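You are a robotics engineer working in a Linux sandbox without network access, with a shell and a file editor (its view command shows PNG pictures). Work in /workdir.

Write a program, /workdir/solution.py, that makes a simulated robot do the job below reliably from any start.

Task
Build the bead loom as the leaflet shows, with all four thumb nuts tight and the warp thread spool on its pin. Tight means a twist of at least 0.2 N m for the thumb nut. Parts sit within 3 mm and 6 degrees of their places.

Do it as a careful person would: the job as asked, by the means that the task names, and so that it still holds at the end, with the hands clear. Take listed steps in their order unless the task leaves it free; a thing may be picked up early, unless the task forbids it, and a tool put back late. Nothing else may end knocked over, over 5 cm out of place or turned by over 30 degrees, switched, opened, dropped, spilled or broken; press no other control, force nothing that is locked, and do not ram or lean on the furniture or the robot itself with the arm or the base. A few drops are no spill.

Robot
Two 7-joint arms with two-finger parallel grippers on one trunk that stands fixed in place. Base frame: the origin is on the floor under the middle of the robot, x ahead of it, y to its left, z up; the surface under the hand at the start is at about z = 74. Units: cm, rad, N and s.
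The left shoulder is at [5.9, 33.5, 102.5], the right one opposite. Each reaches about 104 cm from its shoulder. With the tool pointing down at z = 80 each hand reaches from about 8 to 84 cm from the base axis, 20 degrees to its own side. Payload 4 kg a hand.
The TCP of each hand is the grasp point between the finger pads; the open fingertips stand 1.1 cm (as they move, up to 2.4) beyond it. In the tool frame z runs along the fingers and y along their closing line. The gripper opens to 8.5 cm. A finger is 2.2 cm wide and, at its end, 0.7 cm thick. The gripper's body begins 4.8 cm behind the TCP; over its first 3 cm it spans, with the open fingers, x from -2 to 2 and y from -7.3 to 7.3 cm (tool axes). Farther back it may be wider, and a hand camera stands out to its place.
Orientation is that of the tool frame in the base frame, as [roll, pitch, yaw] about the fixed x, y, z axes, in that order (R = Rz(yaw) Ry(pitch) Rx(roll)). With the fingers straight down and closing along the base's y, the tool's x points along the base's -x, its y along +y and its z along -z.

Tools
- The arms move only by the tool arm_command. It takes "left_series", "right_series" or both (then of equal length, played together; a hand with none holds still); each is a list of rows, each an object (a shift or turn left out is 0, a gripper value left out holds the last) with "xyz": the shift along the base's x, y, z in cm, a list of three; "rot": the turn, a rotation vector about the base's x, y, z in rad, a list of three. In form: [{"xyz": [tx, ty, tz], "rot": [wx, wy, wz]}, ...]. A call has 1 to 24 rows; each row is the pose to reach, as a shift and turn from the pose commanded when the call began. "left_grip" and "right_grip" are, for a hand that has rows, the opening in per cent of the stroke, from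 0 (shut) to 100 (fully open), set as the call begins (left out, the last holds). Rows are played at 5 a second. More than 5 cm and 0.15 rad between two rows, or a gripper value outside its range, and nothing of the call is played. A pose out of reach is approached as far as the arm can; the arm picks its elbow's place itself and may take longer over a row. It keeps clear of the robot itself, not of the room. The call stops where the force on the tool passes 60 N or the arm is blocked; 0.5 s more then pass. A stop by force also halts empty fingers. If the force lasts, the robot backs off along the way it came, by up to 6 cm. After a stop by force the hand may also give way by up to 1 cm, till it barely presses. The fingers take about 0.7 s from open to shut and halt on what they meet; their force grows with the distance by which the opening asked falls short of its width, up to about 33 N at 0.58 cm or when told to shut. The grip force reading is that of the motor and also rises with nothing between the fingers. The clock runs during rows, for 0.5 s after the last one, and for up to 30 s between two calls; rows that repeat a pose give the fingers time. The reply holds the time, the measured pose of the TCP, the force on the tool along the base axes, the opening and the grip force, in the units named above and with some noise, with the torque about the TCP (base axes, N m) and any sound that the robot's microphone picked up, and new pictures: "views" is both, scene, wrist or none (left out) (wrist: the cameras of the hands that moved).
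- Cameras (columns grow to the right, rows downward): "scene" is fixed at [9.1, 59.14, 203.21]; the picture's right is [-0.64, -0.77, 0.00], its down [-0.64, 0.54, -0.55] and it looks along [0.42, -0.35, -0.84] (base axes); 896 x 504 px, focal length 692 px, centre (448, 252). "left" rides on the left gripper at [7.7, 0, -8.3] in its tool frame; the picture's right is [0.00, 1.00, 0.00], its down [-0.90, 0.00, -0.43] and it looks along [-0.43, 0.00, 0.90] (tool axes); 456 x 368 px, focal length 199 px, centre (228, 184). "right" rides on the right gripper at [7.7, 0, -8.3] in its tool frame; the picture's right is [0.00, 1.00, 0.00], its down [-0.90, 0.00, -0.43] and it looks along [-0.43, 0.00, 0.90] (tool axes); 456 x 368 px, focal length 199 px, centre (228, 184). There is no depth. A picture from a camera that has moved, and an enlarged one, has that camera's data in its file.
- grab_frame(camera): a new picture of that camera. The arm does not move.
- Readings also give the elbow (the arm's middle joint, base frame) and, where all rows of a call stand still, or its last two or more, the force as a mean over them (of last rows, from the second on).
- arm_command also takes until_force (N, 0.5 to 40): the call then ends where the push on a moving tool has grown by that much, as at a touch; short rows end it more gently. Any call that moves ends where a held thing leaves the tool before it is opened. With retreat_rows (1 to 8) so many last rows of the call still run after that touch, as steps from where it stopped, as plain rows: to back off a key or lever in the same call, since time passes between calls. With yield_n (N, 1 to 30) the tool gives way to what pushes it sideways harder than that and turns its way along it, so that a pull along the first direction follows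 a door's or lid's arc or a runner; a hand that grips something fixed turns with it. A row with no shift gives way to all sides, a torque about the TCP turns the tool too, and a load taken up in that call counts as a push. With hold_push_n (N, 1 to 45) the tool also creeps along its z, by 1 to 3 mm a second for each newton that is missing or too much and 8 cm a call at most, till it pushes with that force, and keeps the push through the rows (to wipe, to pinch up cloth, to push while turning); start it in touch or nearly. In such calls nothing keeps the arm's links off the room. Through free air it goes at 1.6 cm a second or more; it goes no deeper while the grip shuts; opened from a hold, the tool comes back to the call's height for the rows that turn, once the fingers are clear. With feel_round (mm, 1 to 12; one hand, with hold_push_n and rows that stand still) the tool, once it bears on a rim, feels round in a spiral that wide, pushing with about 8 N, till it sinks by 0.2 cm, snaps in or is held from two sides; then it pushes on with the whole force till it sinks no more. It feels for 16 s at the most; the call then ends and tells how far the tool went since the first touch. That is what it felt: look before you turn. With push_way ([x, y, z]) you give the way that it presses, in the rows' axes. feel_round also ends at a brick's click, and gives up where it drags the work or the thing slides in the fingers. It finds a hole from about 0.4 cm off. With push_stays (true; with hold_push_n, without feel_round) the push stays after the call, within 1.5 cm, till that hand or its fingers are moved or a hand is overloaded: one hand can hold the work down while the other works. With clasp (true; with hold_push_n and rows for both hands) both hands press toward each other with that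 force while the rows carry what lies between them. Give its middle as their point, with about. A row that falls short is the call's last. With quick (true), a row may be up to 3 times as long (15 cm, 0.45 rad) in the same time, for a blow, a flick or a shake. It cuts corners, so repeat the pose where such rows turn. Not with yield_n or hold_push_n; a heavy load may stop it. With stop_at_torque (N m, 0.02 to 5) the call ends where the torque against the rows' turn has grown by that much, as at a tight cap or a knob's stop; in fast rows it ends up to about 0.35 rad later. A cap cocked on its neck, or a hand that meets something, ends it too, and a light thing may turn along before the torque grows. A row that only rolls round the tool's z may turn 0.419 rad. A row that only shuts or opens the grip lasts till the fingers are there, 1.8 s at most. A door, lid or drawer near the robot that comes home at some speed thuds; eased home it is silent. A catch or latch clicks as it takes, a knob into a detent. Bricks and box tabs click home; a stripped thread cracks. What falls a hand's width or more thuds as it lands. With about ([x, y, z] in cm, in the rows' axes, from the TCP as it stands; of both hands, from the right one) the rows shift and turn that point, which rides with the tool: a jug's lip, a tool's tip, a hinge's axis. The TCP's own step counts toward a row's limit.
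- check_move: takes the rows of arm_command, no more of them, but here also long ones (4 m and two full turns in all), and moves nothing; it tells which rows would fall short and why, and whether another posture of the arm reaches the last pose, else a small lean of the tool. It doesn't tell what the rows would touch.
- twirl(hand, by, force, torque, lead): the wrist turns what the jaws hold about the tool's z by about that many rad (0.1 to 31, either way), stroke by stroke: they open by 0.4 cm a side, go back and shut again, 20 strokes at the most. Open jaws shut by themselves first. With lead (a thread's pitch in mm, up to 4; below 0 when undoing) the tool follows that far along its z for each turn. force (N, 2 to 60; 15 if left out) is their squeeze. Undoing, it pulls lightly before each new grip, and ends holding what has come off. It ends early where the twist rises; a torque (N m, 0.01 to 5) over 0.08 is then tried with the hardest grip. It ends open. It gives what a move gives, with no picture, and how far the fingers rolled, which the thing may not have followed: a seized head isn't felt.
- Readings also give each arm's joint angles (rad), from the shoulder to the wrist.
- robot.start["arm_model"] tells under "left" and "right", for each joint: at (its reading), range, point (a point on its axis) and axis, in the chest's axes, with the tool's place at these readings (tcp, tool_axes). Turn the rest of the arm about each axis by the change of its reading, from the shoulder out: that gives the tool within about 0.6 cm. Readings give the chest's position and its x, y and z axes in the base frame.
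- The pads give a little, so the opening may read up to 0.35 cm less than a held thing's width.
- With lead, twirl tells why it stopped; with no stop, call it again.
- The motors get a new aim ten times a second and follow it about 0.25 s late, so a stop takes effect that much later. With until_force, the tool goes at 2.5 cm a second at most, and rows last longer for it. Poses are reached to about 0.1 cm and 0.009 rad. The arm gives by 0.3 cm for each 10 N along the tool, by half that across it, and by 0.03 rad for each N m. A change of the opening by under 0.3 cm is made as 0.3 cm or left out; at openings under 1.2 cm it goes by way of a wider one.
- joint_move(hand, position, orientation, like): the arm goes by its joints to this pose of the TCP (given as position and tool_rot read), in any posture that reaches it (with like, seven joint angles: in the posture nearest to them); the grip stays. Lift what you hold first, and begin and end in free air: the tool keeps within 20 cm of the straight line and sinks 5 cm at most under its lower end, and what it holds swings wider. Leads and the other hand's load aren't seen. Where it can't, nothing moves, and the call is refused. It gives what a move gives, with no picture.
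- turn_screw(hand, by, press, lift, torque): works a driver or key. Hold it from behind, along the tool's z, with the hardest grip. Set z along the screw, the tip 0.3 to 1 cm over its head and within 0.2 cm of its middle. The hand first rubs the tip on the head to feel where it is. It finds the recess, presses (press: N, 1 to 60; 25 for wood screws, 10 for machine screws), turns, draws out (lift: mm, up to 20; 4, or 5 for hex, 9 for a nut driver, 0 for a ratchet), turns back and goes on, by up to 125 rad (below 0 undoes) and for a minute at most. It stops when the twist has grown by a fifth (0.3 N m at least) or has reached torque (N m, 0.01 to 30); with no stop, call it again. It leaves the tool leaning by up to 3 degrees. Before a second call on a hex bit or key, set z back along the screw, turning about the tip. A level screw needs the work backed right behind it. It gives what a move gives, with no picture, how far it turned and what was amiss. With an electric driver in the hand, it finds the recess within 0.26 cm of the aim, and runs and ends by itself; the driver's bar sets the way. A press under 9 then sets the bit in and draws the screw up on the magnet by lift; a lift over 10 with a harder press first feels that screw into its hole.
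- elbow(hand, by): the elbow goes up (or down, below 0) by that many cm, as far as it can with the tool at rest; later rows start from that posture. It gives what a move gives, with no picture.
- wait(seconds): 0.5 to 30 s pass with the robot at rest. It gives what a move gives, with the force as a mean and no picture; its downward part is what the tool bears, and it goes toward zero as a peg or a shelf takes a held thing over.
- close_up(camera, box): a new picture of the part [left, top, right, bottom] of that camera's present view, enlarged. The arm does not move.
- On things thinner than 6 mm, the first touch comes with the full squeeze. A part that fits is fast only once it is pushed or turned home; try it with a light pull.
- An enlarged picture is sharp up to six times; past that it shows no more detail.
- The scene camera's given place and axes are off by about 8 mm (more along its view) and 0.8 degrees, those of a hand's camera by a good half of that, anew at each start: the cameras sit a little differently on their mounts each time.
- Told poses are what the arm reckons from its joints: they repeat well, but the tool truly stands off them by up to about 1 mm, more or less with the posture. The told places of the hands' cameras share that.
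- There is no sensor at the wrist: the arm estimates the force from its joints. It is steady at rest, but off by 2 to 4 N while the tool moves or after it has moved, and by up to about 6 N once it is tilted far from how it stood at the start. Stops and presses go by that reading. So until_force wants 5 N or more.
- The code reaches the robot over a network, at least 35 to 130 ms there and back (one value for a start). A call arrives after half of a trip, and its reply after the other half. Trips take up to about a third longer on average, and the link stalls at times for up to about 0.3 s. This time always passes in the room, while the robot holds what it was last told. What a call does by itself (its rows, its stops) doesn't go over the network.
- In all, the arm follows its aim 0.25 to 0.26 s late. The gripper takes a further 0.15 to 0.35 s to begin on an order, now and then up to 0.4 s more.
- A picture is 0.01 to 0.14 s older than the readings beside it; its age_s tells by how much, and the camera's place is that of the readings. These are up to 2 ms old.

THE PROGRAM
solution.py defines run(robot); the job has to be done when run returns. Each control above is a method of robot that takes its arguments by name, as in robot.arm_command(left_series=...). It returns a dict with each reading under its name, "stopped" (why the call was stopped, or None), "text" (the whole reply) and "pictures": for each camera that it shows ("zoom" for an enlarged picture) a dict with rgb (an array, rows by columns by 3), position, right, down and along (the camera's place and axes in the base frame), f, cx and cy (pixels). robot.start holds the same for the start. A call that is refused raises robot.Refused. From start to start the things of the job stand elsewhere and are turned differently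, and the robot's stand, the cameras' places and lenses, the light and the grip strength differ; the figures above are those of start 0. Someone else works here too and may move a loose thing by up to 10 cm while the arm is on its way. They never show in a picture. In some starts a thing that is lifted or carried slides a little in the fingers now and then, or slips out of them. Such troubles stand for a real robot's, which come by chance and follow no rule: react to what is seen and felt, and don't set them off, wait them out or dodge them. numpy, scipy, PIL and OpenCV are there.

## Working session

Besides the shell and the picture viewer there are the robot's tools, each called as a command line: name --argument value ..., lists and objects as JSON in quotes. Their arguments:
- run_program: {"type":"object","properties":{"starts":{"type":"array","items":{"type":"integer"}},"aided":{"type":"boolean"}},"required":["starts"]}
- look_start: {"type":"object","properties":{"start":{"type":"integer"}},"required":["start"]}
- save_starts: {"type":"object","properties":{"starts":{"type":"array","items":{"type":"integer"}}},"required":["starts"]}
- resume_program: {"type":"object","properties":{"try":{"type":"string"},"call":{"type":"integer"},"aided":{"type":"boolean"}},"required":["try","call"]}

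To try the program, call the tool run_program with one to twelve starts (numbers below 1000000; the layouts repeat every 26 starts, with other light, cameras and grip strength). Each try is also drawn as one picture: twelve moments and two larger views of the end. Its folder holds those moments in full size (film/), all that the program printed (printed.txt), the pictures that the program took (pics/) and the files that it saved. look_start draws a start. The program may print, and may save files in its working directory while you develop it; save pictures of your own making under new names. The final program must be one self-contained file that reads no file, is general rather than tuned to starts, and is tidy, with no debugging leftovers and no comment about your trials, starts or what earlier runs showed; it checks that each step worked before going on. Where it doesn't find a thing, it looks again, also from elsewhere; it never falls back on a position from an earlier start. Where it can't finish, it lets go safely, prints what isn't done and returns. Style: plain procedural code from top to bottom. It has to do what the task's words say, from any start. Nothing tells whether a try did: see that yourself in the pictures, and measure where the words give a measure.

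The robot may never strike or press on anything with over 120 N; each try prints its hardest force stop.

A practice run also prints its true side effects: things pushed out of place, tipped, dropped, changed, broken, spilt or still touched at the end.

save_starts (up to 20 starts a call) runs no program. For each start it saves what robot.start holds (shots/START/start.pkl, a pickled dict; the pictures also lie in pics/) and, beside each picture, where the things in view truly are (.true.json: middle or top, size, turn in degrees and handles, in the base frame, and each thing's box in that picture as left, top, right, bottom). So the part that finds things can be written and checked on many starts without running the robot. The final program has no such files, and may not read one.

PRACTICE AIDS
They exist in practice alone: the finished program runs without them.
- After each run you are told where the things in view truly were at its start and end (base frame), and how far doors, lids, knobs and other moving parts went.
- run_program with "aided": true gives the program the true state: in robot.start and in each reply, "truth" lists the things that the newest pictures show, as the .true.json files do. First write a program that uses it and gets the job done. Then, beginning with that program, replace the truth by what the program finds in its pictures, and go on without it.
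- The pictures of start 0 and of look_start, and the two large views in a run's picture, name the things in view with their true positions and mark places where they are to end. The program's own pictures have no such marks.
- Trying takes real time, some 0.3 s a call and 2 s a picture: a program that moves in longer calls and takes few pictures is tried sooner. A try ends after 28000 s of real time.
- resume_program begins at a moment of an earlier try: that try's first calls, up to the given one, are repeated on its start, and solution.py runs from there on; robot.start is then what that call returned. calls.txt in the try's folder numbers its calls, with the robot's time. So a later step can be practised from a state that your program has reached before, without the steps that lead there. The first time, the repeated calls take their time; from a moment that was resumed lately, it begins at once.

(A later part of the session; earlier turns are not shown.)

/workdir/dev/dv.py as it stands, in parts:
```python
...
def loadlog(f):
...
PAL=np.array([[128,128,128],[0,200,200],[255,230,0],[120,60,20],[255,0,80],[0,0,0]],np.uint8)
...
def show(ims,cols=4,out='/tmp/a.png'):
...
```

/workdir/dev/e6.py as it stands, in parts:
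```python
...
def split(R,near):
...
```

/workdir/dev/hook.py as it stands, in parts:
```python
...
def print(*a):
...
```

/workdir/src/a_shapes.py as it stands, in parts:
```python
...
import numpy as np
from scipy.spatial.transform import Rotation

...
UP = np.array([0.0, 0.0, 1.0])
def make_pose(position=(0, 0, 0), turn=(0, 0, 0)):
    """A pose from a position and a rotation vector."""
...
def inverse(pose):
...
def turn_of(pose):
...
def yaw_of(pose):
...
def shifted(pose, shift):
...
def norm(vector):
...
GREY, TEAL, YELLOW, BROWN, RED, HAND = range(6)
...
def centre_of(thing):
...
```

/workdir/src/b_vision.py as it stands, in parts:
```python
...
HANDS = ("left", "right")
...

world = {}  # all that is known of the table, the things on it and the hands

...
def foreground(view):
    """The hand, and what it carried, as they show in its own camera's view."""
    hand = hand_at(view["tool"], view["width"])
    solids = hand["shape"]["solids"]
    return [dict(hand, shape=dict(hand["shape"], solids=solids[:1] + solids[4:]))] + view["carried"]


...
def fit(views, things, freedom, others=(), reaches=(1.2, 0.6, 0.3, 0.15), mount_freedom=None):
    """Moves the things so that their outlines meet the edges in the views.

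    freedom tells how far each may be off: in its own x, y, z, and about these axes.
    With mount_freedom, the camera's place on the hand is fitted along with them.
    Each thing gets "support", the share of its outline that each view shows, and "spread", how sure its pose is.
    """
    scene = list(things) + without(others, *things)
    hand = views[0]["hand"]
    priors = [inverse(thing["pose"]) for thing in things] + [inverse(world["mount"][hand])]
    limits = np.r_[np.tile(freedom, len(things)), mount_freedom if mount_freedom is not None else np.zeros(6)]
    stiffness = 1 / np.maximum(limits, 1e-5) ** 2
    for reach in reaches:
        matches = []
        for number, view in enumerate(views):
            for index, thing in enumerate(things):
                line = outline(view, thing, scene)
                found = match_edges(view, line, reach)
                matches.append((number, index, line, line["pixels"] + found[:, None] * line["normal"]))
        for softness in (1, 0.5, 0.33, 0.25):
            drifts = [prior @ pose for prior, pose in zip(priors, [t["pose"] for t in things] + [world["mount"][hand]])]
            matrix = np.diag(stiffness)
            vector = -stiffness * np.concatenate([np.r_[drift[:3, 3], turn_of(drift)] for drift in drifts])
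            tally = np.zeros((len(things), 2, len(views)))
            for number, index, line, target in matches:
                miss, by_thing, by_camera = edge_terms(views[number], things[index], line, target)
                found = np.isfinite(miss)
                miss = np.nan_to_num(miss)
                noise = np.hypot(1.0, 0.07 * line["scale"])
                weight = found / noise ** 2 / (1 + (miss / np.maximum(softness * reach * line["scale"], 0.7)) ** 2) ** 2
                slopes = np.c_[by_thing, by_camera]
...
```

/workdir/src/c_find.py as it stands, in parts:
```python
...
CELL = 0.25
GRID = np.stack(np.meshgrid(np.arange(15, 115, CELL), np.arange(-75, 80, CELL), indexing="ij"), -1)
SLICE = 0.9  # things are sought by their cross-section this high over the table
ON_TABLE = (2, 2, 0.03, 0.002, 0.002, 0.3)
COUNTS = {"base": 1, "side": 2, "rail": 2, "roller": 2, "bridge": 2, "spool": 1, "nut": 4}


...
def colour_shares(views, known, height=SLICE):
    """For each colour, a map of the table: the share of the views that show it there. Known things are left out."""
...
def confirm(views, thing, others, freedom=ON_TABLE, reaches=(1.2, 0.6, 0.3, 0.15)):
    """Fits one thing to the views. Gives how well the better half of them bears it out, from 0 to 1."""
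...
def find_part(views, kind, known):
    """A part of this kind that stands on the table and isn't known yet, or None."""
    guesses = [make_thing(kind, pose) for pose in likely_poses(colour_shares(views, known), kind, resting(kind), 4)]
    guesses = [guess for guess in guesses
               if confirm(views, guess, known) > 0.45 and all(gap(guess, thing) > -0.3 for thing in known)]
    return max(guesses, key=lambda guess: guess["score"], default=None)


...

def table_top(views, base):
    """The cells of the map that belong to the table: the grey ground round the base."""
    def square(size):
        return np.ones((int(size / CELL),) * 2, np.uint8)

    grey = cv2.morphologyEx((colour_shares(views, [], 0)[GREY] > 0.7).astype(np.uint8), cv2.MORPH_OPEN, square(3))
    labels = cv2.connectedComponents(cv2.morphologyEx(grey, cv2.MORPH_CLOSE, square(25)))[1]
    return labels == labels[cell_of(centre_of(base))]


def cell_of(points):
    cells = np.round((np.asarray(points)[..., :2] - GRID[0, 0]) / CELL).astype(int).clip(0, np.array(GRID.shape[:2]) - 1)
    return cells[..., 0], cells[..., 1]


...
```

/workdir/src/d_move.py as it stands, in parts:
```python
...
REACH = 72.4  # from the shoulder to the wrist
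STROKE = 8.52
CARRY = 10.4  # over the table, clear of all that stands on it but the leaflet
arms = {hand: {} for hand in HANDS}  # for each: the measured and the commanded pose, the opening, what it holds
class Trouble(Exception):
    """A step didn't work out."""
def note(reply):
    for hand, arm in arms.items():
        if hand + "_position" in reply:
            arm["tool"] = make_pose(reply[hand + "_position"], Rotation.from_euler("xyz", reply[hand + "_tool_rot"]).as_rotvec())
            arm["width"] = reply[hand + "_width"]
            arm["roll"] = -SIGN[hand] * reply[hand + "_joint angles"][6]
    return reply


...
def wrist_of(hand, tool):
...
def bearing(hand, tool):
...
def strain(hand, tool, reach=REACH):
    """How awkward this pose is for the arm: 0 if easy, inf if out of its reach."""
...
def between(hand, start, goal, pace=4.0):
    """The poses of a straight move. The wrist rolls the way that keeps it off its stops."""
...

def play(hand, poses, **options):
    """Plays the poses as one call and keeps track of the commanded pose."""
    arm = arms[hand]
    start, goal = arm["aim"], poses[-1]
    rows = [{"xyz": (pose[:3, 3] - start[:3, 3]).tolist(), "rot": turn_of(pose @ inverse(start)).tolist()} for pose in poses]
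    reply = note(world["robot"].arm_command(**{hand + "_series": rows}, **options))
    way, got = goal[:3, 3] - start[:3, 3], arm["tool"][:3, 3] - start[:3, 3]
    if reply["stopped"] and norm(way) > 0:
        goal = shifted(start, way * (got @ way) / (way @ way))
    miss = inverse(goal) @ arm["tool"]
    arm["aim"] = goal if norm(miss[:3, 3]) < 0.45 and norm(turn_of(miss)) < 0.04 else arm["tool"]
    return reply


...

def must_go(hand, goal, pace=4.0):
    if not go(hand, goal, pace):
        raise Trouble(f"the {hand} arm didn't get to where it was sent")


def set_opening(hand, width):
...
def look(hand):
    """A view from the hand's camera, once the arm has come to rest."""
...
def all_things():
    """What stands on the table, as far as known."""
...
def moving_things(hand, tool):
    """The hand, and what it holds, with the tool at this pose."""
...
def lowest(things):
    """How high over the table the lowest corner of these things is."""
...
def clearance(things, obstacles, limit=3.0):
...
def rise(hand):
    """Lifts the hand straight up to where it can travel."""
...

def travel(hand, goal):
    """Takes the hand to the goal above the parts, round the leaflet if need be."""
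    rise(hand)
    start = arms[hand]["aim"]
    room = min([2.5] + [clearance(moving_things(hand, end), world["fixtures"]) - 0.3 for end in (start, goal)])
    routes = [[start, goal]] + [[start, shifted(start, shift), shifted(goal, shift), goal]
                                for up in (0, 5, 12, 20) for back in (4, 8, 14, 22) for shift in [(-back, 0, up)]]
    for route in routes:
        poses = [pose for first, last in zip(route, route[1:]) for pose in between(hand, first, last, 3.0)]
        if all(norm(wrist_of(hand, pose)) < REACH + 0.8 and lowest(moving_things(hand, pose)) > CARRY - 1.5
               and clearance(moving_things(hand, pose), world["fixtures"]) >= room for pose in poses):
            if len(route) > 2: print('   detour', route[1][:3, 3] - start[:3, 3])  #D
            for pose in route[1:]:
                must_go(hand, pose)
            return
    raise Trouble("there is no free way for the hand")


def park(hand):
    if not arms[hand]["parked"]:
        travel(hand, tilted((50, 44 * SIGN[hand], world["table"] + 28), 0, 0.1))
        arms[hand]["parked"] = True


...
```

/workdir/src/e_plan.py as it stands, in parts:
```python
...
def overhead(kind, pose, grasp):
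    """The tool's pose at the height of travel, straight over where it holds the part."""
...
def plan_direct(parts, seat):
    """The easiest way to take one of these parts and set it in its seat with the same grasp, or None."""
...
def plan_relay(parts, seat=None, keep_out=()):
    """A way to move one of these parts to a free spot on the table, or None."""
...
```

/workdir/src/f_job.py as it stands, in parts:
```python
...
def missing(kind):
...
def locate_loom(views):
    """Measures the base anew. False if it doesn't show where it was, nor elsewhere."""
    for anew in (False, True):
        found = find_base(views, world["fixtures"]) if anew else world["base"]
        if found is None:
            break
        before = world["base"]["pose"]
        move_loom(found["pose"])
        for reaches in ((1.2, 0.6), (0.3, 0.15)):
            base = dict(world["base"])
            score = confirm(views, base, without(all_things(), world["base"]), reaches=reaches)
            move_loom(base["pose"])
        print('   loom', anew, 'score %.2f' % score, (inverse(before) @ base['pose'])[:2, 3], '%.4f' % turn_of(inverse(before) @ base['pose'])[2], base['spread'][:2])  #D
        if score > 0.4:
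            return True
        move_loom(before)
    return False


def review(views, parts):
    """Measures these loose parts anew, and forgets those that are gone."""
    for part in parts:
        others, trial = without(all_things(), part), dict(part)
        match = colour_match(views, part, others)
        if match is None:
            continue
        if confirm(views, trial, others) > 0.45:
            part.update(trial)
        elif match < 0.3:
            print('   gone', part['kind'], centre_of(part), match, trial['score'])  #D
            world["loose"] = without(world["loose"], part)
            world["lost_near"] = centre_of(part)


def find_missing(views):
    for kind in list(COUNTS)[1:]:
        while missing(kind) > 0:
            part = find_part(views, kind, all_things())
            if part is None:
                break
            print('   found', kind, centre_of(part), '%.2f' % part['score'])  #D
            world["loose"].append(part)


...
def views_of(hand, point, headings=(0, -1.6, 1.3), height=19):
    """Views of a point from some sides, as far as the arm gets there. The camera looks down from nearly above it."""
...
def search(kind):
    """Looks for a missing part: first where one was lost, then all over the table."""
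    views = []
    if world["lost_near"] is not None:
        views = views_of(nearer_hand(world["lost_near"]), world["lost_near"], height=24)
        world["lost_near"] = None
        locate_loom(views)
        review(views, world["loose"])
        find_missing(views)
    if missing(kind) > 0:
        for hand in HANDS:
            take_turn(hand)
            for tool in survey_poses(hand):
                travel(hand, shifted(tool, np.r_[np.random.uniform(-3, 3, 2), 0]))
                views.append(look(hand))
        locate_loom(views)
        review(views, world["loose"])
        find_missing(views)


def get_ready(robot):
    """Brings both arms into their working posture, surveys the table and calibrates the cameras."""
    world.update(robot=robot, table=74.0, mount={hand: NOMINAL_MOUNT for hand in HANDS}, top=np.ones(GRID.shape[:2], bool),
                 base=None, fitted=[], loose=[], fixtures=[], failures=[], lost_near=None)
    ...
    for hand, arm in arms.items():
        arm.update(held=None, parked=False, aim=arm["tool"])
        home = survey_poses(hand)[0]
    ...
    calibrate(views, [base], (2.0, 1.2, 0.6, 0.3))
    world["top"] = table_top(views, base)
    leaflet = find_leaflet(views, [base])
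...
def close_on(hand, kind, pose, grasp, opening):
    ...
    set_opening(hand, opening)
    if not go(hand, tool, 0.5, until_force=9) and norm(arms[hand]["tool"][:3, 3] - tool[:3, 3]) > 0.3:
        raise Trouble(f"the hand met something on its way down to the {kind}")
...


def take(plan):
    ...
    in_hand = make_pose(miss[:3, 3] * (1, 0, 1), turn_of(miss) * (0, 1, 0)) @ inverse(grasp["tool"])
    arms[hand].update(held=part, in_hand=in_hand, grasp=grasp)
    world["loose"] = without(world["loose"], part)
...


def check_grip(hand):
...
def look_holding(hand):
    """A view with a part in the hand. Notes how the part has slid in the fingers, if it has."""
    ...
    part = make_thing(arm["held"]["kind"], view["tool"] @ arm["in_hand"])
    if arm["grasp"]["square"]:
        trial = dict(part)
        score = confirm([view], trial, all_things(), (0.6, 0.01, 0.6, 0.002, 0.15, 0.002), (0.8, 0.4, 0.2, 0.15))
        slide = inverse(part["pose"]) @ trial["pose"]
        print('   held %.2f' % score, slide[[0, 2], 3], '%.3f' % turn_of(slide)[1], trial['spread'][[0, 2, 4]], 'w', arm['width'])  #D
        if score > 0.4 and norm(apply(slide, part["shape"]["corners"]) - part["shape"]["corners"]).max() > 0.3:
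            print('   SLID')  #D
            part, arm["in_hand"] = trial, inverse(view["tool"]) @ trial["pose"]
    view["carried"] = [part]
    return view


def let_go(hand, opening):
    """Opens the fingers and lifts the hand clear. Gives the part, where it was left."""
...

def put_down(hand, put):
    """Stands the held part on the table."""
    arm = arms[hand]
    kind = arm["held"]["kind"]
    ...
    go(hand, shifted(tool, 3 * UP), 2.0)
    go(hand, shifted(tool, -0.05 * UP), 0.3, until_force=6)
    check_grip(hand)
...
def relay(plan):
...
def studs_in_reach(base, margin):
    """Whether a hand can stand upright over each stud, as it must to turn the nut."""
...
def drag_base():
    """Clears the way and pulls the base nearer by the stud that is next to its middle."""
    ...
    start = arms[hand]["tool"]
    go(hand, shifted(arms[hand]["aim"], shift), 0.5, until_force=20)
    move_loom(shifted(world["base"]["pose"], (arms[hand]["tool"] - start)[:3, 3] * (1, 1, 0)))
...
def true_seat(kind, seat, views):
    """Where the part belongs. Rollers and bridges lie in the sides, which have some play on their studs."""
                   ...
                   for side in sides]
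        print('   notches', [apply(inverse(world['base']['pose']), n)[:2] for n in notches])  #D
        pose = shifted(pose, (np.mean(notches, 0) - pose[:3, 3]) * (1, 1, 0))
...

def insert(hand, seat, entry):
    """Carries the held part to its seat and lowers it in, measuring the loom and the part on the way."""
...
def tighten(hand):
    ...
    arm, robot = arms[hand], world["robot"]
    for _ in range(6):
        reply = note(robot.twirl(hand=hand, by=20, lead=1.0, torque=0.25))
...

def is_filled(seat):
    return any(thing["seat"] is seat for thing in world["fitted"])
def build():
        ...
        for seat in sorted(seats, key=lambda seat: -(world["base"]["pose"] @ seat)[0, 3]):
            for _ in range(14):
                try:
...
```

View /tmp/a.png

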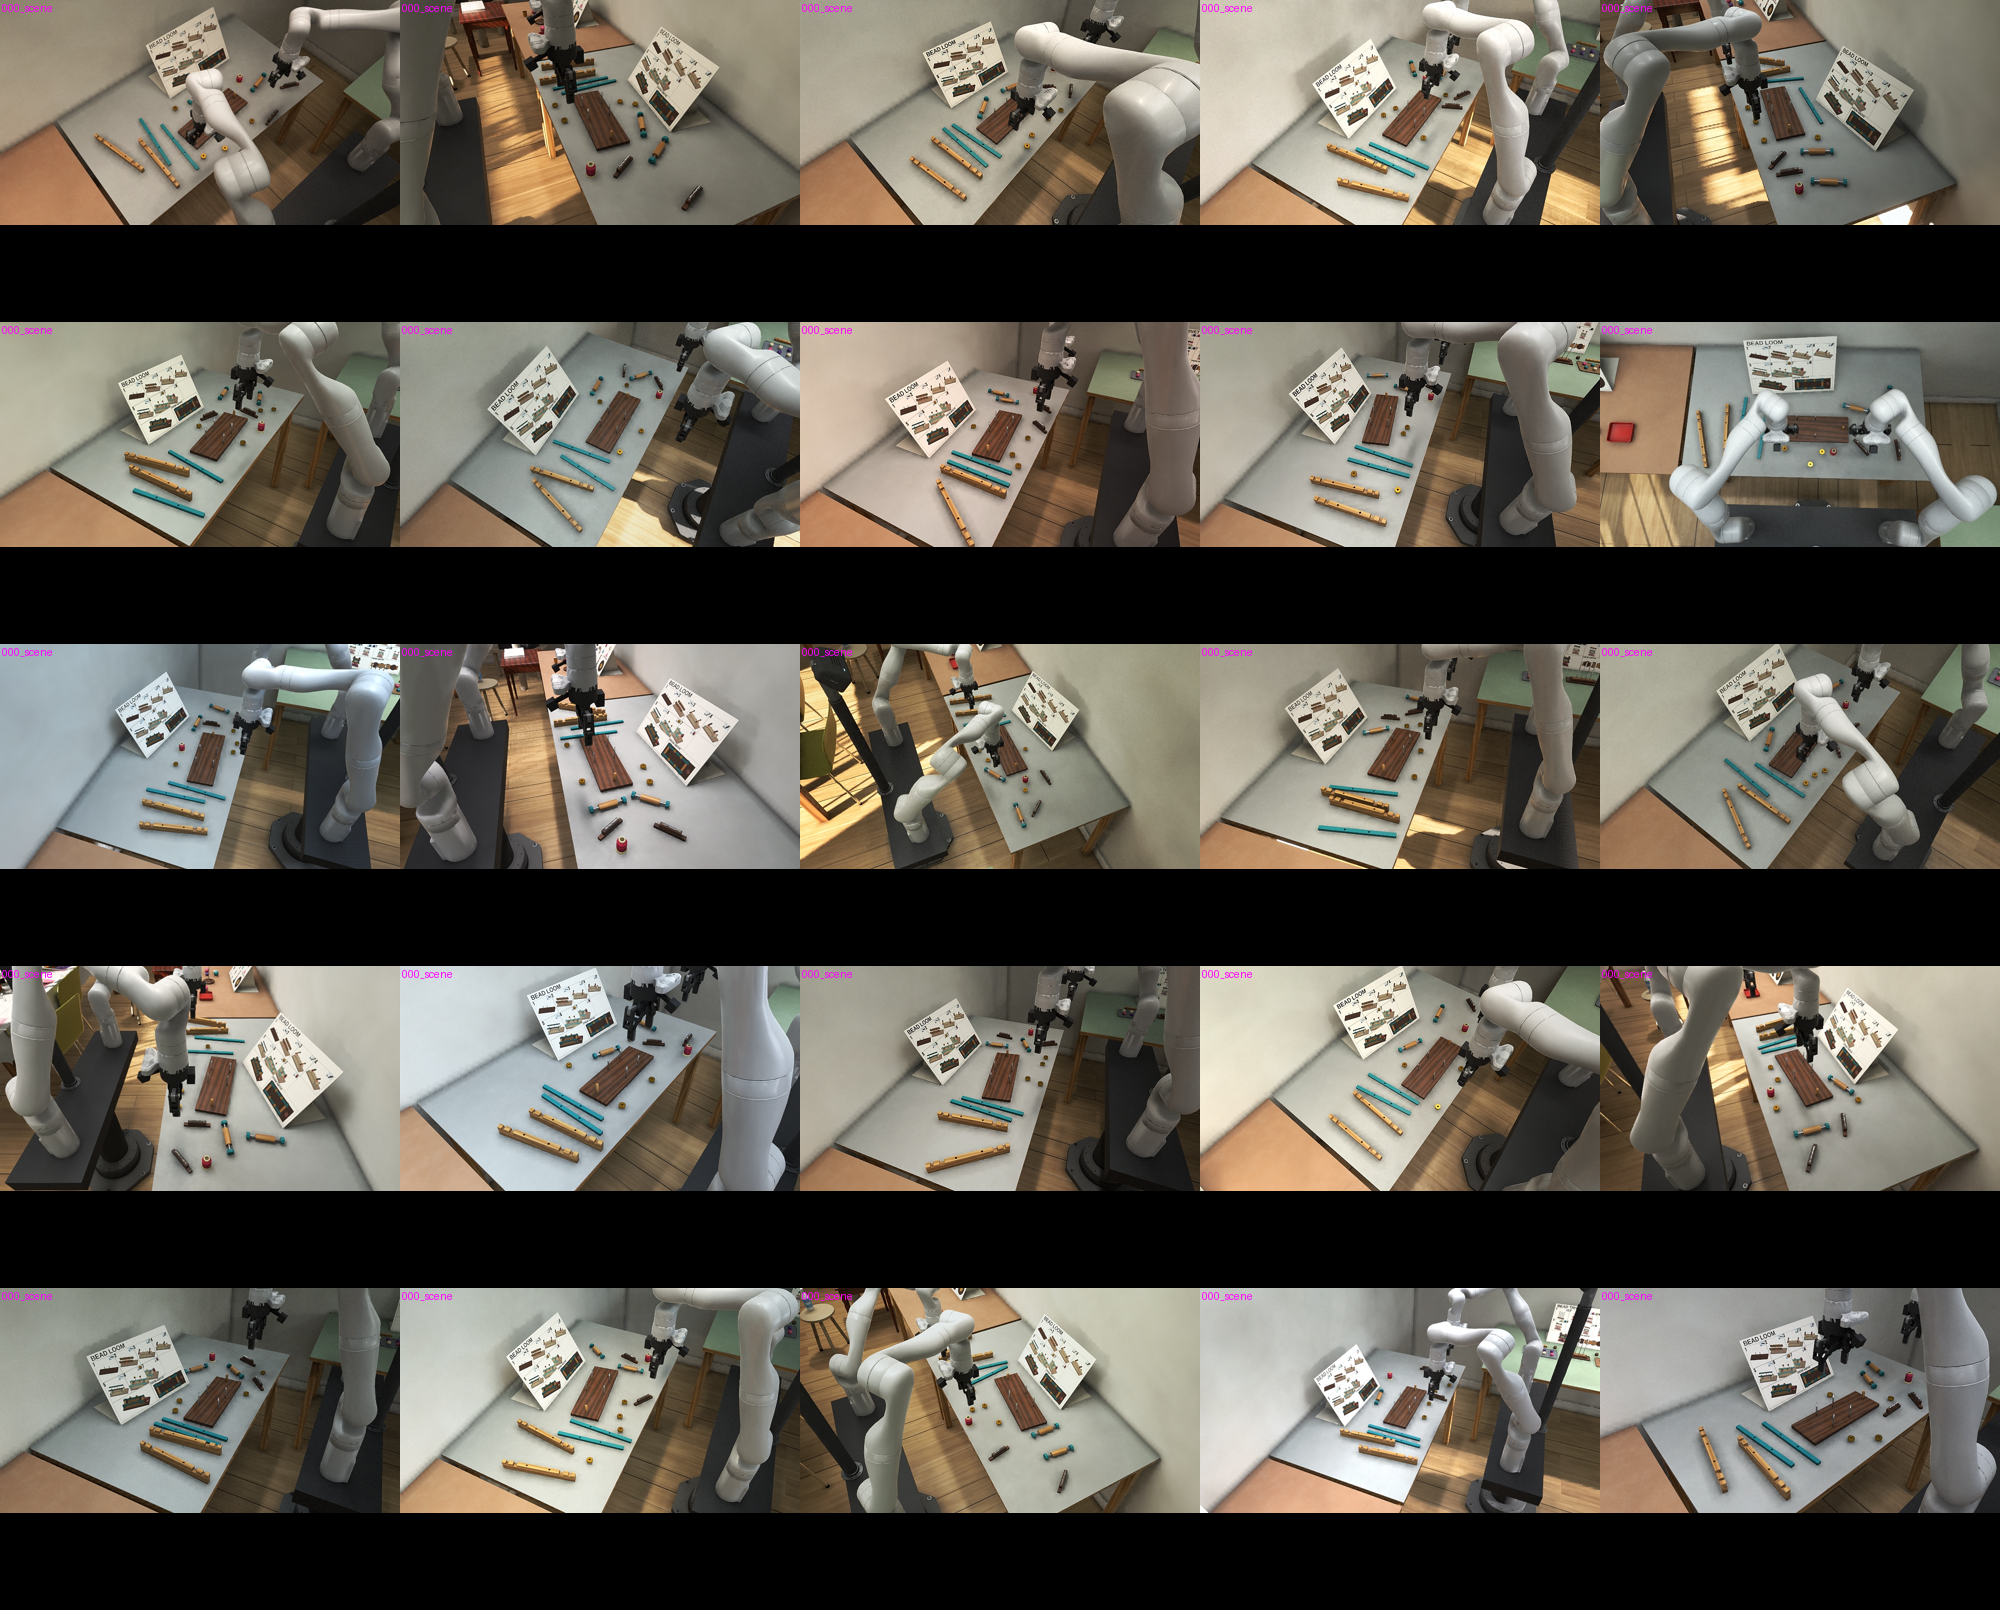

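```bash
cd /workdir; grep -n -m1 "no free way" runs/010_start2/printed.txt; n=$(grep -n -m1 "no free way" runs/010_start2/printed.txt | cut -d: -f1); sed -n "$((n-14)),$((n+6))p" runs/010_start2/printed.txt | cut -c1-230; sed -n 14,32p runs/010_start2/printed.txt | cut -c1-200; cat dev/t12.py
```

```text
205:[304 548] there is no free way for the hand
[290 533]    SLID
[290 533]    loom False score 0.81 [-0.001 -0.011] -0.0005 [0.02  0.016]
[292 535]    miss [-0.419 -0.014] [-0.     0.003  0.   ]
[293 537]    pushed 6 left 1.93 of 2.00 [-0.314 -0.095]
[295 538]    held 0.98 [0.024 0.018] -0.048 [0.075 0.063 0.004] w 1.6
[295 538]    SLID
[295 538]    loom False score 0.81 [-0.001  0.003] 0.0000 [0.02  0.015]
[297 540]    miss [-0.514 -0.012] [-0.001  0.003 -0.006]
[298 542]    pushed 6 left 1.95 of 2.00 [-0.361 -0.054]
[300 544]    held 0.98 [-0.009 -0.019] -0.000 [0.073 0.061 0.004] w 1.6
[300 544]    loom False score 0.85 [-0.  0.] 0.0001 [0.02  0.014]
[302 546]    miss [-0.531 -0.018] [0.001 0.    0.002]
[303 548]    pushed 6 left 1.94 of 2.00 [-0.39 -0.08]
[303 548] Trying again: the rail doesn't go in.
[304 548] there is no free way for the hand
[304 548] fit rail left cost 0.45 [70.753 34.35  74.572] -> [69.099  8.435] 3.4000000000000004 2.6
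[304 548] Trying again: there is no free way for the hand.
[304 548] there is no free way for the hand
[304 548] fit rail left cost 0.45 [70.753 34.35  74.572] -> [69.099  8.435] 3.4000000000000004 2.6
[304 548] Trying again: there is no free way for the hand.
[304 548] there is no free way for the hand
[26 58]    found nut [50.543 -4.146 74.794] 0.78
[35 105] mount left [-0.453 -0.506  0.255] [ 0.001  0.004 -0.005]
[45 130] mount right [-0.236  0.218 -0.001] [-0.001 -0.008 -0.01 ]
[45 130] drag [-2.5  0.   0. ] []
[49 143]    loom False score 0.97 [-0.025  0.078] 0.0008 [0.025 0.01 ]
[54 154]    grip left stud 0.6 [-0.009  0.058 -0.006] [-0.002 -0.001 -0.001]
[61 165]    loom False score 0.96 [-0.187 -0.238] -0.0429 [0.02  0.008]
[61 165] fit side left cost 0.45 [68.912 40.785 76.044] -> [69.195  8.448] 3.4000000000000004 2.6
[64 171]    seen side 0.96 [68.851 40.793 76.046] [-0.061  0.009  0.002]
[69 180]    grip left side 1.6 [ 0.017 -0.004  0.002] [0.001 0.001 0.001]
[72 188]    held 0.90 [ 0.014 -0.034] -0.003 [0.061 0.061 0.01 ] w 1.6
[74 191]    held 0.85 [ 0.013 -0.032] -0.003 [0.059 0.06  0.009] w 1.6
[74 191]    loom False score 0.98 [-0.01   0.021] 0.0008 [0.02  0.015]
[76 193]    held 0.88 [ 0.008 -0.036] -0.002 [0.061 0.061 0.01 ] w 1.6
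[76 193]    loom False score 0.97 [-0.003 -0.008] -0.0002 [0.02  0.012]
[78 195]    miss [0.926 0.058] [-0.002 -0.001 -0.002]
[80 202]    pushed 6 left 0.21 of 6.00 [ 0.054 -0.038]
[81 203]    pushed 10 left 0.21 of 6.00 [ 0.044 -0.028]
[82 204]    short left [69.202  8.615 79.214] [ 0.128 -0.036 -0.695] [0.005 0.003 0.   ] [0.07, 1.189, -0.724, 0.84, 0.555, 1.22, 1.049]
# offline planning over the layouts, from the true places
import json,glob
exec(open('/workdir/dev/dv.py').read())
for f in sorted(glob.glob('/workdir/src/[d-z]_*.py')): exec(compile(open(f).read(),f,'exec'))
for i in map(int,sys.argv[1:]):
    T={}
    for f in glob.glob(f'/workdir/shots/{i}/**/*.true.json',recursive=True):
        J=json.load(open(f)); J=J if isinstance(J,list) else J.get('things',J)
        for t in J: T[t['name'],tuple(t['centre'])]=t
    th=[true_thing(t) for t in T.values() if t['name'] in KIND]
    base=[t for t in th if t['kind']=='base'][0]; c=centre_of(base)
    lf=make_thing('leaflet',make_pose((max([c[0]+14]+[apply(t['pose'],t['shape']['corners'])[:,0].max()+3 for t in th if abs(centre_of(t)[1]-c[1])<22]),c[1],74)))
    world.update(table=74.,base=base,fitted=[],loose=without(th,base),fixtures=[lf],failures=[],top=(GRID[...,0]>c[0]-19)&(GRID[...,1]<64)&(GRID[...,1]>-54))
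    for a in arms.values(): a.update(held=None)
    t0=time.time(); out=['%d n%d'%(i,len(th))]
    def do(plan): plan['part']['pose']=plan['put']['pose']
    while not studs_in_reach(base['pose'],.3):
        shift,swept,in_way=plan_drag()
        if in_way:
            p=plan_relay(in_way[:1],keep_out=swept)
            if not p: out.append('NOCLEAR'); break
            do(p); out.append('clear-'+in_way[0]['kind'])
        else: move_loom(shifted(base['pose'],shift)); out.append('drag%.0f,%.0f'%tuple(shift[:2]))
    for kind,seats,entry in STEPS:
        for seat in sorted(seats,key=lambda seat:-(base['pose']@seat)[0,3]):
            for _ in range(3):
                parts=[p for p in world['loose'] if p['kind']==kind]
                if not parts: break
                p=plan_direct(parts,base['pose']@seat)
                if p:
                    do(p); world['loose']=without(world['loose'],p['part']); world['fitted'].append(p['part']); out.append('%s%s%.1f'%(kind[:2],p['hand'][0].upper(),p['grasp']['cost'])+('' if p['take']['opening']>p['grasp']['width']+1.7 else '!%.1f'%(p['take']['opening']-p['grasp']['width']))); break
                p=plan_relay(parts,base['pose']@seat)
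                if not p: out.append('NOWAY-%s%s'%(kind,[centre_of(q)[:2].round() for q in parts])); break
                out.append('[relay %s %s%.1f %s>%s]'%(kind,p['hand'][0],p['grasp']['cost'],centre_of(p['part'])[:2].round(),p['put']['pose'][:2,3].round())); do(p)
    print(' '.join(out),'%.0fs'%(time.time()-t0),flush=True)
```

```bash
cd /workdir; python3 - <<'E'
import re
def sub(f,a,b,n=1):
    s=open(f).read(); assert s.count(a)>=1,(f,a); open(f,'w').write(s.replace(a,b,n))
def cut(f,start,end,new):
    s=open(f).read(); i=s.index(start); j=s.index(end,i) if end else len(s); open(f,'w').write(s[:i]+new+s[j:])
c='src/c_find.py'
sub(c,'ON_TABLE = (2, 2, 0.03, 0.002, 0.002, 0.3)\n','')
sub(c,'''COUNTS = {"base": 1, "side": 2, "rail": 2, "roller": 2, "bridge": 2, "spool": 1, "nut": 4}
''','''COUNTS = {"side": 2, "rail": 2, "roller": 2, "bridge": 2, "spool": 1, "nut": 4}
LEAST_SCORE = {"base": 0.4, "side": 0.68, "rail": 0.68, "roller": 0.6, "bridge": 0.5, "spool": 0.35, "nut": 0.55}
''')
sub(c,'if confirm(views, guess, known) > 0.45 and','if confirm(views, guess, known) > LEAST_SCORE[kind] and')
cut(c,'def table_top','def cell_of','''def table_top(views):
    """The cells of the map that belong to the table: the rectangle that holds the most grey, open toward the wall."""
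    grey = (colour_shares(views, [], 0)[GREY] - 0.3) * (GRID[..., 0] < 78)
    tops = []
    for yaw in np.linspace(-0.15, 0.15, 31):
        turned = GRID @ make_pose(turn=yaw * UP)[:2, :2]
        inside = [GRID[..., 0] > 40, True]
        for axis in (1, 0, 1):
            cells = ((turned[..., axis] - turned[..., axis].min()) / CELL).astype(int)
            sums = np.cumsum(np.bincount(cells.ravel(), (grey * inside[1 - axis]).ravel()))
            last = sums.argmax()
            inside[axis] = (cells > sums[:last + 1].argmin()) & ((cells <= last) | (axis == 0))
        tops.append(inside[0] & inside[1])
    return max(tops, key=lambda top: grey[top].sum())


''')
b='src/b_vision.py'
sub(b,'''world = {}''','''ON_TABLE = (2, 2, 0, 0, 0, 0.3)  # how far a thing may be off along and about the x, y and z axes

world = {}''')
sub(b,'''    freedom tells how far each may be off: in its own x, y, z, and about these axes.
''','''    freedom tells how far each may be off along and about its own axes, or the base frame's if it is ON_TABLE.
''')
sub(b,'''    stiffness = 1 / np.maximum(limits, 1e-5) ** 2
''','''    axes = block_diag(*[thing["pose"][:3, :3] if freedom is ON_TABLE else np.eye(3) for thing in things for _ in (0, 1)],
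                      np.eye(6))
    stiffness = axes.T @ np.diag(1 / np.maximum(limits, 1e-4) ** 2) @ axes
''')
sub(b,'matrix = np.diag(stiffness)','matrix = stiffness.copy()')
sub(b,'vector = -stiffness * np','vector = -stiffness @ np')
sub('src/a_shapes.py','from scipy.spatial','from scipy.linalg import block_diag\nfrom scipy.spatial')

d='src/d_move.py'
cut(d,'def play(','def must_go','''def lose_aim(hand):
    """After a move that the robot has steered itself, the measured pose stands in for the commanded one."""
    arms[hand].update(aim=arms[hand]["tool"], doubt=1.0)


def play(hand, poses, **options):
    """Plays the poses as one call and keeps track of the commanded pose."""
    arm = arms[hand]
    start = arm["aim"]
    rows = [{"xyz": (pose[:3, 3] - start[:3, 3]).tolist(), "rot": turn_of(pose @ inverse(start)).tolist()} for pose in poses]
    reply = note(world["robot"].arm_command(**{hand + "_series": rows}, **options))
    arm["aim"] = poses[-1]
    way, got = poses[-1][:3, 3] - start[:3, 3], arm["tool"][:3, 3] - start[:3, 3]
    if reply["stopped"] and "until_force" in options:
        arm["aim"] = shifted(start, way * (got @ way) / (way @ way + 1e-9))
    elif reply["stopped"] or "hold_push_n" in options:
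        lose_aim(hand)
    return reply


def follow(hand, poses, **options):
    """Plays any number of poses. False if the tool was stopped on the way."""
    for first in range(0, len(poses), 24):
        reply = play(hand, poses[first:first + 24], **options)
        if reply["stopped"]:
            if 'changed by as much' not in reply['stopped']: print('   stopped', hand, poses[-1][:3, 3], reply['stopped'])  #D
            return False
    return True


def press(hand, goal, force, pace=0.3):
    """Moves the tool straight toward the goal till it touches something. True if it did."""
    return not follow(hand, between(hand, arms[hand]["aim"], goal, pace), until_force=force)


def go(hand, goal, pace=4.0):
    """Moves the tool straight to the goal through free air. False if it was stopped or fell short."""
    arm = arms[hand]
    for _ in range(2):
        if not follow(hand, between(hand, arm["aim"], goal, pace)):
            return False
        miss = inverse(goal) @ arm["tool"]
        if norm(miss[:3, 3]) < 0.45 and norm(turn_of(miss)) < 0.04:
            # The mean of many readings tells best where the commanded pose is.
            arm["aim"] = goal @ make_pose(arm["doubt"] * miss[:3, 3], arm["doubt"] * turn_of(miss))
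            arm["doubt"] = max(arm["doubt"] / (1 + arm["doubt"]), 0.2)
            return True
        print('   short', hand, goal[:3, 3], miss[:3, 3], turn_of(miss), arm['joints'])  #D
        lose_aim(hand)
    return False


''')
sub(d,'''            arm["width"] = reply[hand + "_width"]
''','''            arm["width"], arm["force"] = reply[hand + "_width"], np.array(reply[hand + "_ft_force"])
            arm["joints"] = reply[hand + "_joint angles"]  #D
''')
cut(d,'def travel(','def park','''def travel(hand, goal):
    """Takes the hand to the goal above the parts, round the leaflet if need be."""
    rise(hand)
    start = arms[hand]["aim"]
    ends = [moving_things(hand, end) for end in (start, goal)]
    room = min([2.5] + [clearance(end, world["fixtures"]) - 0.3 for end in ends])
    height = min([CARRY] + [lowest(end) for end in ends]) - 1.5
    reach = max(REACH, norm(wrist_of(hand, start))) + 0.8
    routes = [[start, goal]] + [[start, shifted(start, shift), shifted(goal, shift), goal]
                                for up in (0, 5, 12, 20) for back in (0, 4, 8, 14, 22) for shift in [(-back, 0, up)]]
    for route in routes:
        poses = [pose for first, last in zip(route, route[1:]) for pose in between(hand, first, last, 3.0)]
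        if all(norm(wrist_of(hand, pose)) < reach and lowest(moving_things(hand, pose)) > height
               and clearance(moving_things(hand, pose), world["fixtures"]) >= room for pose in poses):
            if len(route) > 2: print('   detour', route[1][:3, 3] - start[:3, 3])  #D
            for pose in route[1:]:
                must_go(hand, pose)
            return
    raise Trouble("there is no free way for the hand")


''')
f='src/f_job.py'
sub(f,'for kind in list(COUNTS)[1:]:','for kind in COUNTS:')
sub(f,'        if score > 0.4:\n            return True','        if score > LEAST_SCORE["base"]:\n            return True')
sub(f,'if confirm(views, trial, others) > 0.45:','if confirm(views, trial, others) > LEAST_SCORE[part["kind"]]:')
sub(f,'world["top"] = table_top(views, base)','world["top"] = table_top(views)')
sub(f,'arm.update(held=None, parked=False, aim=arm["tool"])','arm.update(held=None, parked=False, doubt=0.5)')
sub(f,'''    if not go(hand, tool, 0.5, until_force=9) and''','''    if press(hand, tool, 9, 0.5) and''')
sub(f,'go(hand, shifted(tool, -0.05 * UP), 0.3, until_force=6)','press(hand, shifted(tool, -0.15 * UP), 6)')
sub(f,'go(hand, shifted(arms[hand]["aim"], shift), 0.5, until_force=20)','press(hand, shifted(arms[hand]["aim"], shift), 20, 0.5)')
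sub(f,'arms[hand].update(held=part, in_hand=in_hand, grasp=grasp)','arms[hand].update(held=part, in_hand=in_hand, grasp=grasp, source={"pose": part["pose"], "opening": opening})')
cut(f,'    if arm["grasp"]["square"]:\n        trial','    view["carried"]','''    if arm["grasp"]["square"]:
        kept, slid = dict(part), dict(part)
        confirm([view], kept, all_things(), (0.04, 0, 0.04, 0, 0.003, 0), (0.15,))
        confirm([view], slid, all_things(), (0.6, 0, 0.6, 0, 0.15, 0), (0.8, 0.4, 0.2, 0.15))
        slide = inverse(part["pose"]) @ slid["pose"]
        print('   held %.2f %.2f' % (kept['score'], slid['score']), slide[[0, 2], 3], '%.3f' % turn_of(slide)[1], slid['spread'][[0, 2, 4]], 'w', arm['width'])  #D
        if slid["score"] > max(kept["score"] + 0.15, 0.5):
            print('   SLID')  #D
            part, arm["in_hand"] = slid, inverse(view["tool"]) @ slid["pose"]
''')
sub(f,'''                if put:
                    put_down(hand, put)
''','''                put_down(hand, put or arm["source"])
''')
sub(f,'''    print('   notches',''','''    print('   notches',''')
cut(f,'def insert(','def is_filled','''def wiggle(hand, tool, size):
    """Pushes the held part down lightly while it goes round in a spiral and turns a little to and fro."""
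    start = shifted(tool, (arms[hand]["aim"][2, 3] - tool[2, 3]) * UP)
    angles = np.arange(1, 24) * 0.82
    poses = [make_pose(start[:3, 3] + size * angle / angles[-1] * np.array([np.cos(angle), np.sin(angle), 0]),
                       0.06 * size * np.sin(0.6 * angle) * UP) @ shifted(start, -start[:3, 3]) for angle in angles]
    play(hand, poses + [start], hold_push_n=5, push_way=[0, 0, -1])


def lower_in(hand, tool):
    """Lowers the held part till it sits, feeling for the way where it catches. False if it stays high."""
    arm = arms[hand]
    for size in (0, 0.2, 0.35, 0.35):
        if size:
            wiggle(hand, tool, size)
        press(hand, shifted(tool, -0.3 * UP), 6)
        print('   pushed', size, 'left %.2f' % (arm['tool'][2, 3] - tool[2, 3]), (arm['tool'] - tool)[:2, 3], arm['force'])  #D
        check_grip(hand)
        if arm["tool"][2, 3] - tool[2, 3] < 0.35:
            return True
    return False


def roll(hand, angle, **options):
    """Turns the tool about its own axis, clockwise as seen from behind it."""
    steps = np.linspace(0, angle, int(abs(angle) / 0.15) + 2)[1:]
    return play(hand, [arms[hand]["aim"] @ make_pose(turn=step * UP) for step in steps], **options)


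def start_thread(hand, tool, feel):
    """Sets the nut on its stud and turns it under a light push. True if it then holds against a light pull."""
    arm = arms[hand]
    press(hand, tool, 6, 0.15)
    print('   touched %.2f' % (arm['tool'][2, 3] - tool[2, 3]), (arm['tool'] - tool)[:2, 3])  #D
    if feel:
        wiggle(hand, tool, 0.3)
    for _ in range(2):
        roll(hand, (arm["roll"] + 2.6) / (2 - _), hold_push_n=5)
        print('   rolled %.2f' % (arm['tool'][2, 3] - tool[2, 3]), (arm['tool'] - tool)[:2, 3], '%.2f' % arm['roll'], arm['force'])  #D
    readings = []
    for lift in (0.25, 0.3, -0.3):
        play(hand, [shifted(arm["aim"], lift * UP)] * 3)
        readings.append(arm["tool"][2, 3] + 0.03 * arm["force"][2])
        print('   pull %.2f' % (arm['tool'][2, 3] - tool[2, 3]), arm['force'])  #D
    check_grip(hand)
    print('   pull test %.2f' % (readings[1] - readings[0]))  #D
    return readings[1] - readings[0] < 0.08


def insert(hand, seat, entry):
    """Carries the held part to its seat and lowers it in, measuring the loom and the part on the way."""
    arm = arms[hand]
    kind, depth = arm["held"]["kind"], entry - seat[2, 3]
    top = overhead(kind, world["base"]["pose"] @ seat, arm["grasp"])
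    views = []
    for forward in (8, 5, 2, 0):
        tool = shifted(top, forward * top[:3, 0] * (1, 1, 0) + 4 * UP)
        if strain(hand, tool) < np.inf and clearance(moving_things(hand, tool), world["fixtures"]) > 2.5:
            travel(hand, tool)
            views.append(look_holding(hand))
            break
    before = world["base"]["pose"]
    travel(hand, top)
    views.append(look_holding(hand))
    if not locate_loom(views) or norm((world["base"]["pose"] - before)[:3, 3]) > 1.5:
        raise Trouble("the base isn't where it was")
    for attempt in range(3):
        tool = true_seat(kind, seat, views) @ inverse(arm["in_hand"])
        must_go(hand, shifted(tool, (depth + 1.5) * UP), 2.0)
        views = views[:2 * (attempt == 0)] + [look_holding(hand)]
        if not locate_loom(views):
            raise Trouble("the base isn't where it was")
        tool = true_seat(kind, seat, views) @ inverse(arm["in_hand"])
        if kind == "nut" and (norm(arm["in_hand"][:2, 3]) > 0.2 or arm["in_hand"][2, 2] > -0.998):
            raise Trouble("the nut has slid in the fingers")
        must_go(hand, shifted(tool, (depth + 2) * UP), 2.0)
        must_go(hand, shifted(tool, (depth + 0.5) * UP), 0.5)
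        print('   miss', (arm['tool'] - tool)[:2, 3], turn_of(inverse(tool) @ arm['tool']))  #D
        if start_thread(hand, tool, attempt > 0) if kind == "nut" else lower_in(hand, tool):
            return
        go(hand, shifted(arm["aim"], (tool[2, 3] + depth + 1.5 - arm["aim"][2, 3]) * UP), 0.5)
    raise Trouble(f"the {kind} doesn't go in")


def twirl(hand, angle, **options):
    """Turns the nut stroke by stroke. True if it ended because the nut is tight."""
    reply = note(world["robot"].twirl(hand=hand, by=angle, lead=1.0, torque=0.25, **options))
    lose_aim(hand)
    print('   twirl', arms[hand]['tool'][:3, 3], reply['stopped'], [line for line in reply['text'].split('\\n') if 'rolled' in line or 'strokes' in line], reply[hand + '_wrist_torque'], reply[hand + '_ft_force'], '%.2f' % arms[hand]['roll'])  #D
    return "rose to the torque" in (reply["stopped"] or "")


def tighten(hand):
    """Runs the nut down its stud, then turns it with the hardest grip till the pads slip, and tries its twist again."""
    arm = arms[hand]
    for _ in range(6):
        if twirl(hand, 20):
            roll(hand, min(arm["roll"] - 0.5, 0))
            set_opening(hand, 0)
            roll(hand, 1.2)
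            if twirl(hand, 3, force=60):
                return
    raise Trouble("a nut doesn't get tight")


def check_seated(hand, part, seat):
    """Whether the part shows in its seat, within the task's limits."""
    set_opening(hand, STROKE)
    views = [look(hand)]
    for more in (False, True):
        if more:
            views += views_of(hand, centre_of(part), (-1.2, 1.2))
        locate_loom(views)
        trial = dict(part, pose=world["base"]["pose"] @ seat)
        score = confirm(views, trial, all_things(), (0.3, 0.3, 0.3, 0.03, 0.03, 0.03), (0.6, 0.3, 0.15))
        error = inverse(world["base"]["pose"] @ seat) @ trial["pose"]
        print('   seated %.2f' % score, error[:3, 3], turn_of(error))  #D
        if score > 0.45 and norm(error[:3, 3]) < 0.3 and norm(turn_of(error)) < 0.08:
            return True
    return False


def fit_part(kind, seat, entry):
    """One move toward filling this seat: a search, fetching a part nearer, or seating it."""
    if not studs_in_reach(world["base"]["pose"], 0.3) and not world["fitted"]:
        return drag_base()
    parts = [part for part in world["loose"] if part["kind"] == kind]
    if not parts or world["lost_near"] is not None:
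        return search(kind)
    plan = plan_direct(parts, world["base"]["pose"] @ seat)
    if plan is None:
        plan = plan_relay(parts, world["base"]["pose"] @ seat)
        if plan is None:
            raise Trouble(f"no hand can bring a {kind} to its seat")
        return relay(plan)
    hand, put = plan["hand"], inverse(world["base"]["pose"]) @ plan["put"]["pose"]
    if kind == "nut":  # wind the wrist back, so that the first turn can be a long one
        put = put @ make_pose(turn=(bearing(hand, plan["put"]["pose"] @ plan["grasp"]["tool"]) + 2 - yaw_of(plan["put"]["pose"])) * UP)
    print('fit', kind, hand, 'cost %.2f' % plan['grasp']['cost'], centre_of(plan['part']), '->', plan['put']['pose'][:2, 3], plan['take']['opening'], plan['put']['opening'])  #D
    take(plan)
    insert(hand, put, entry)
    if kind == "nut":
        tighten(hand)
    part = let_go(hand, max(plan["put"]["opening"], arms[hand]["width"]))
    if not check_seated(hand, part, put):
        print('   NOT SEATED')  #D
    world["fitted"].append(dict(part, seat=seat, pose=world["base"]["pose"] @ put))


''')
sub(f,'''    if missing(kind) > 0:
        for hand in HANDS:''','''    if not any(part["kind"] == kind for part in world["loose"]):
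        for hand in HANDS:''')
sub(f,'for _ in range(14):','for _ in range(6):')
E
cat > /tmp/q.py <<'E'
exec(open('dev/dv.py').read())
ims=[]
for f in sorted(glob.glob('runs/00[79]_*/*.pkl')):
    V,T=loadlog(f); V=[v for v in V if v['tag']=='survey']
    t0=time.time(); top=table_top(V); sh=colour_shares(V,[],0)
    im=PAL[sh.argmax(0)]*(sh.sum(0)>.3)[...,None]; im[~top]=im[~top]//2
    P=GRID[top&(GRID[...,0]<78)]; print(f,P.min(0),P.max(0),cv2.minAreaRect(P.astype(np.float32))[1:],'%.1f'%(time.time()-t0))
    ims.append(im[::-1,::-1].astype(np.uint8))
show(ims,3)
E
python3 /tmp/q.py
```

```text
runs/007_start22/log.pkl [ 44.75 -54.  ] [77.75 66.25] ((120.25, 33.0), 90.0) 1.4
runs/007_start4/log.pkl [ 49.25 -54.5 ] [77.75 65.5 ] ((120.0, 28.5), 90.0) 1.4
runs/007_start9/log.pkl [ 28.75 -75.  ] [77.75 62.75] ((137.75, 49.0), 90.0) 1.2
runs/009_start12/log.pkl [ 44. -59.] [77.75 60.75] ((119.75, 33.75), 90.0) 1.5
runs/009_start13/log.pkl [ 49.5 -54. ] [77.75 66.  ] ((120.0, 28.25), 90.0) 1.5
runs/009_start25/log.pkl [ 24.  -70.5] [77.75 51.  ] ((121.49998474121094, 53.74999237060547), 90.0) 1.5
runs/009_start3/log.pkl [ 34.5  -58.75] [77.75 61.  ] ((119.75, 43.25), 90.0) 1.5
runs/009_start6/log.pkl [ 48.75 -49.75] [77.75 71.5 ] ((121.24998474121094, 28.999996185302734), 90.0) 1.5
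runs/009_start8/log.pkl [ 44.75 -58.75] [77.75 60.5 ] ((119.24998474121094, 32.99999237060547), 90.0) 1.5
```

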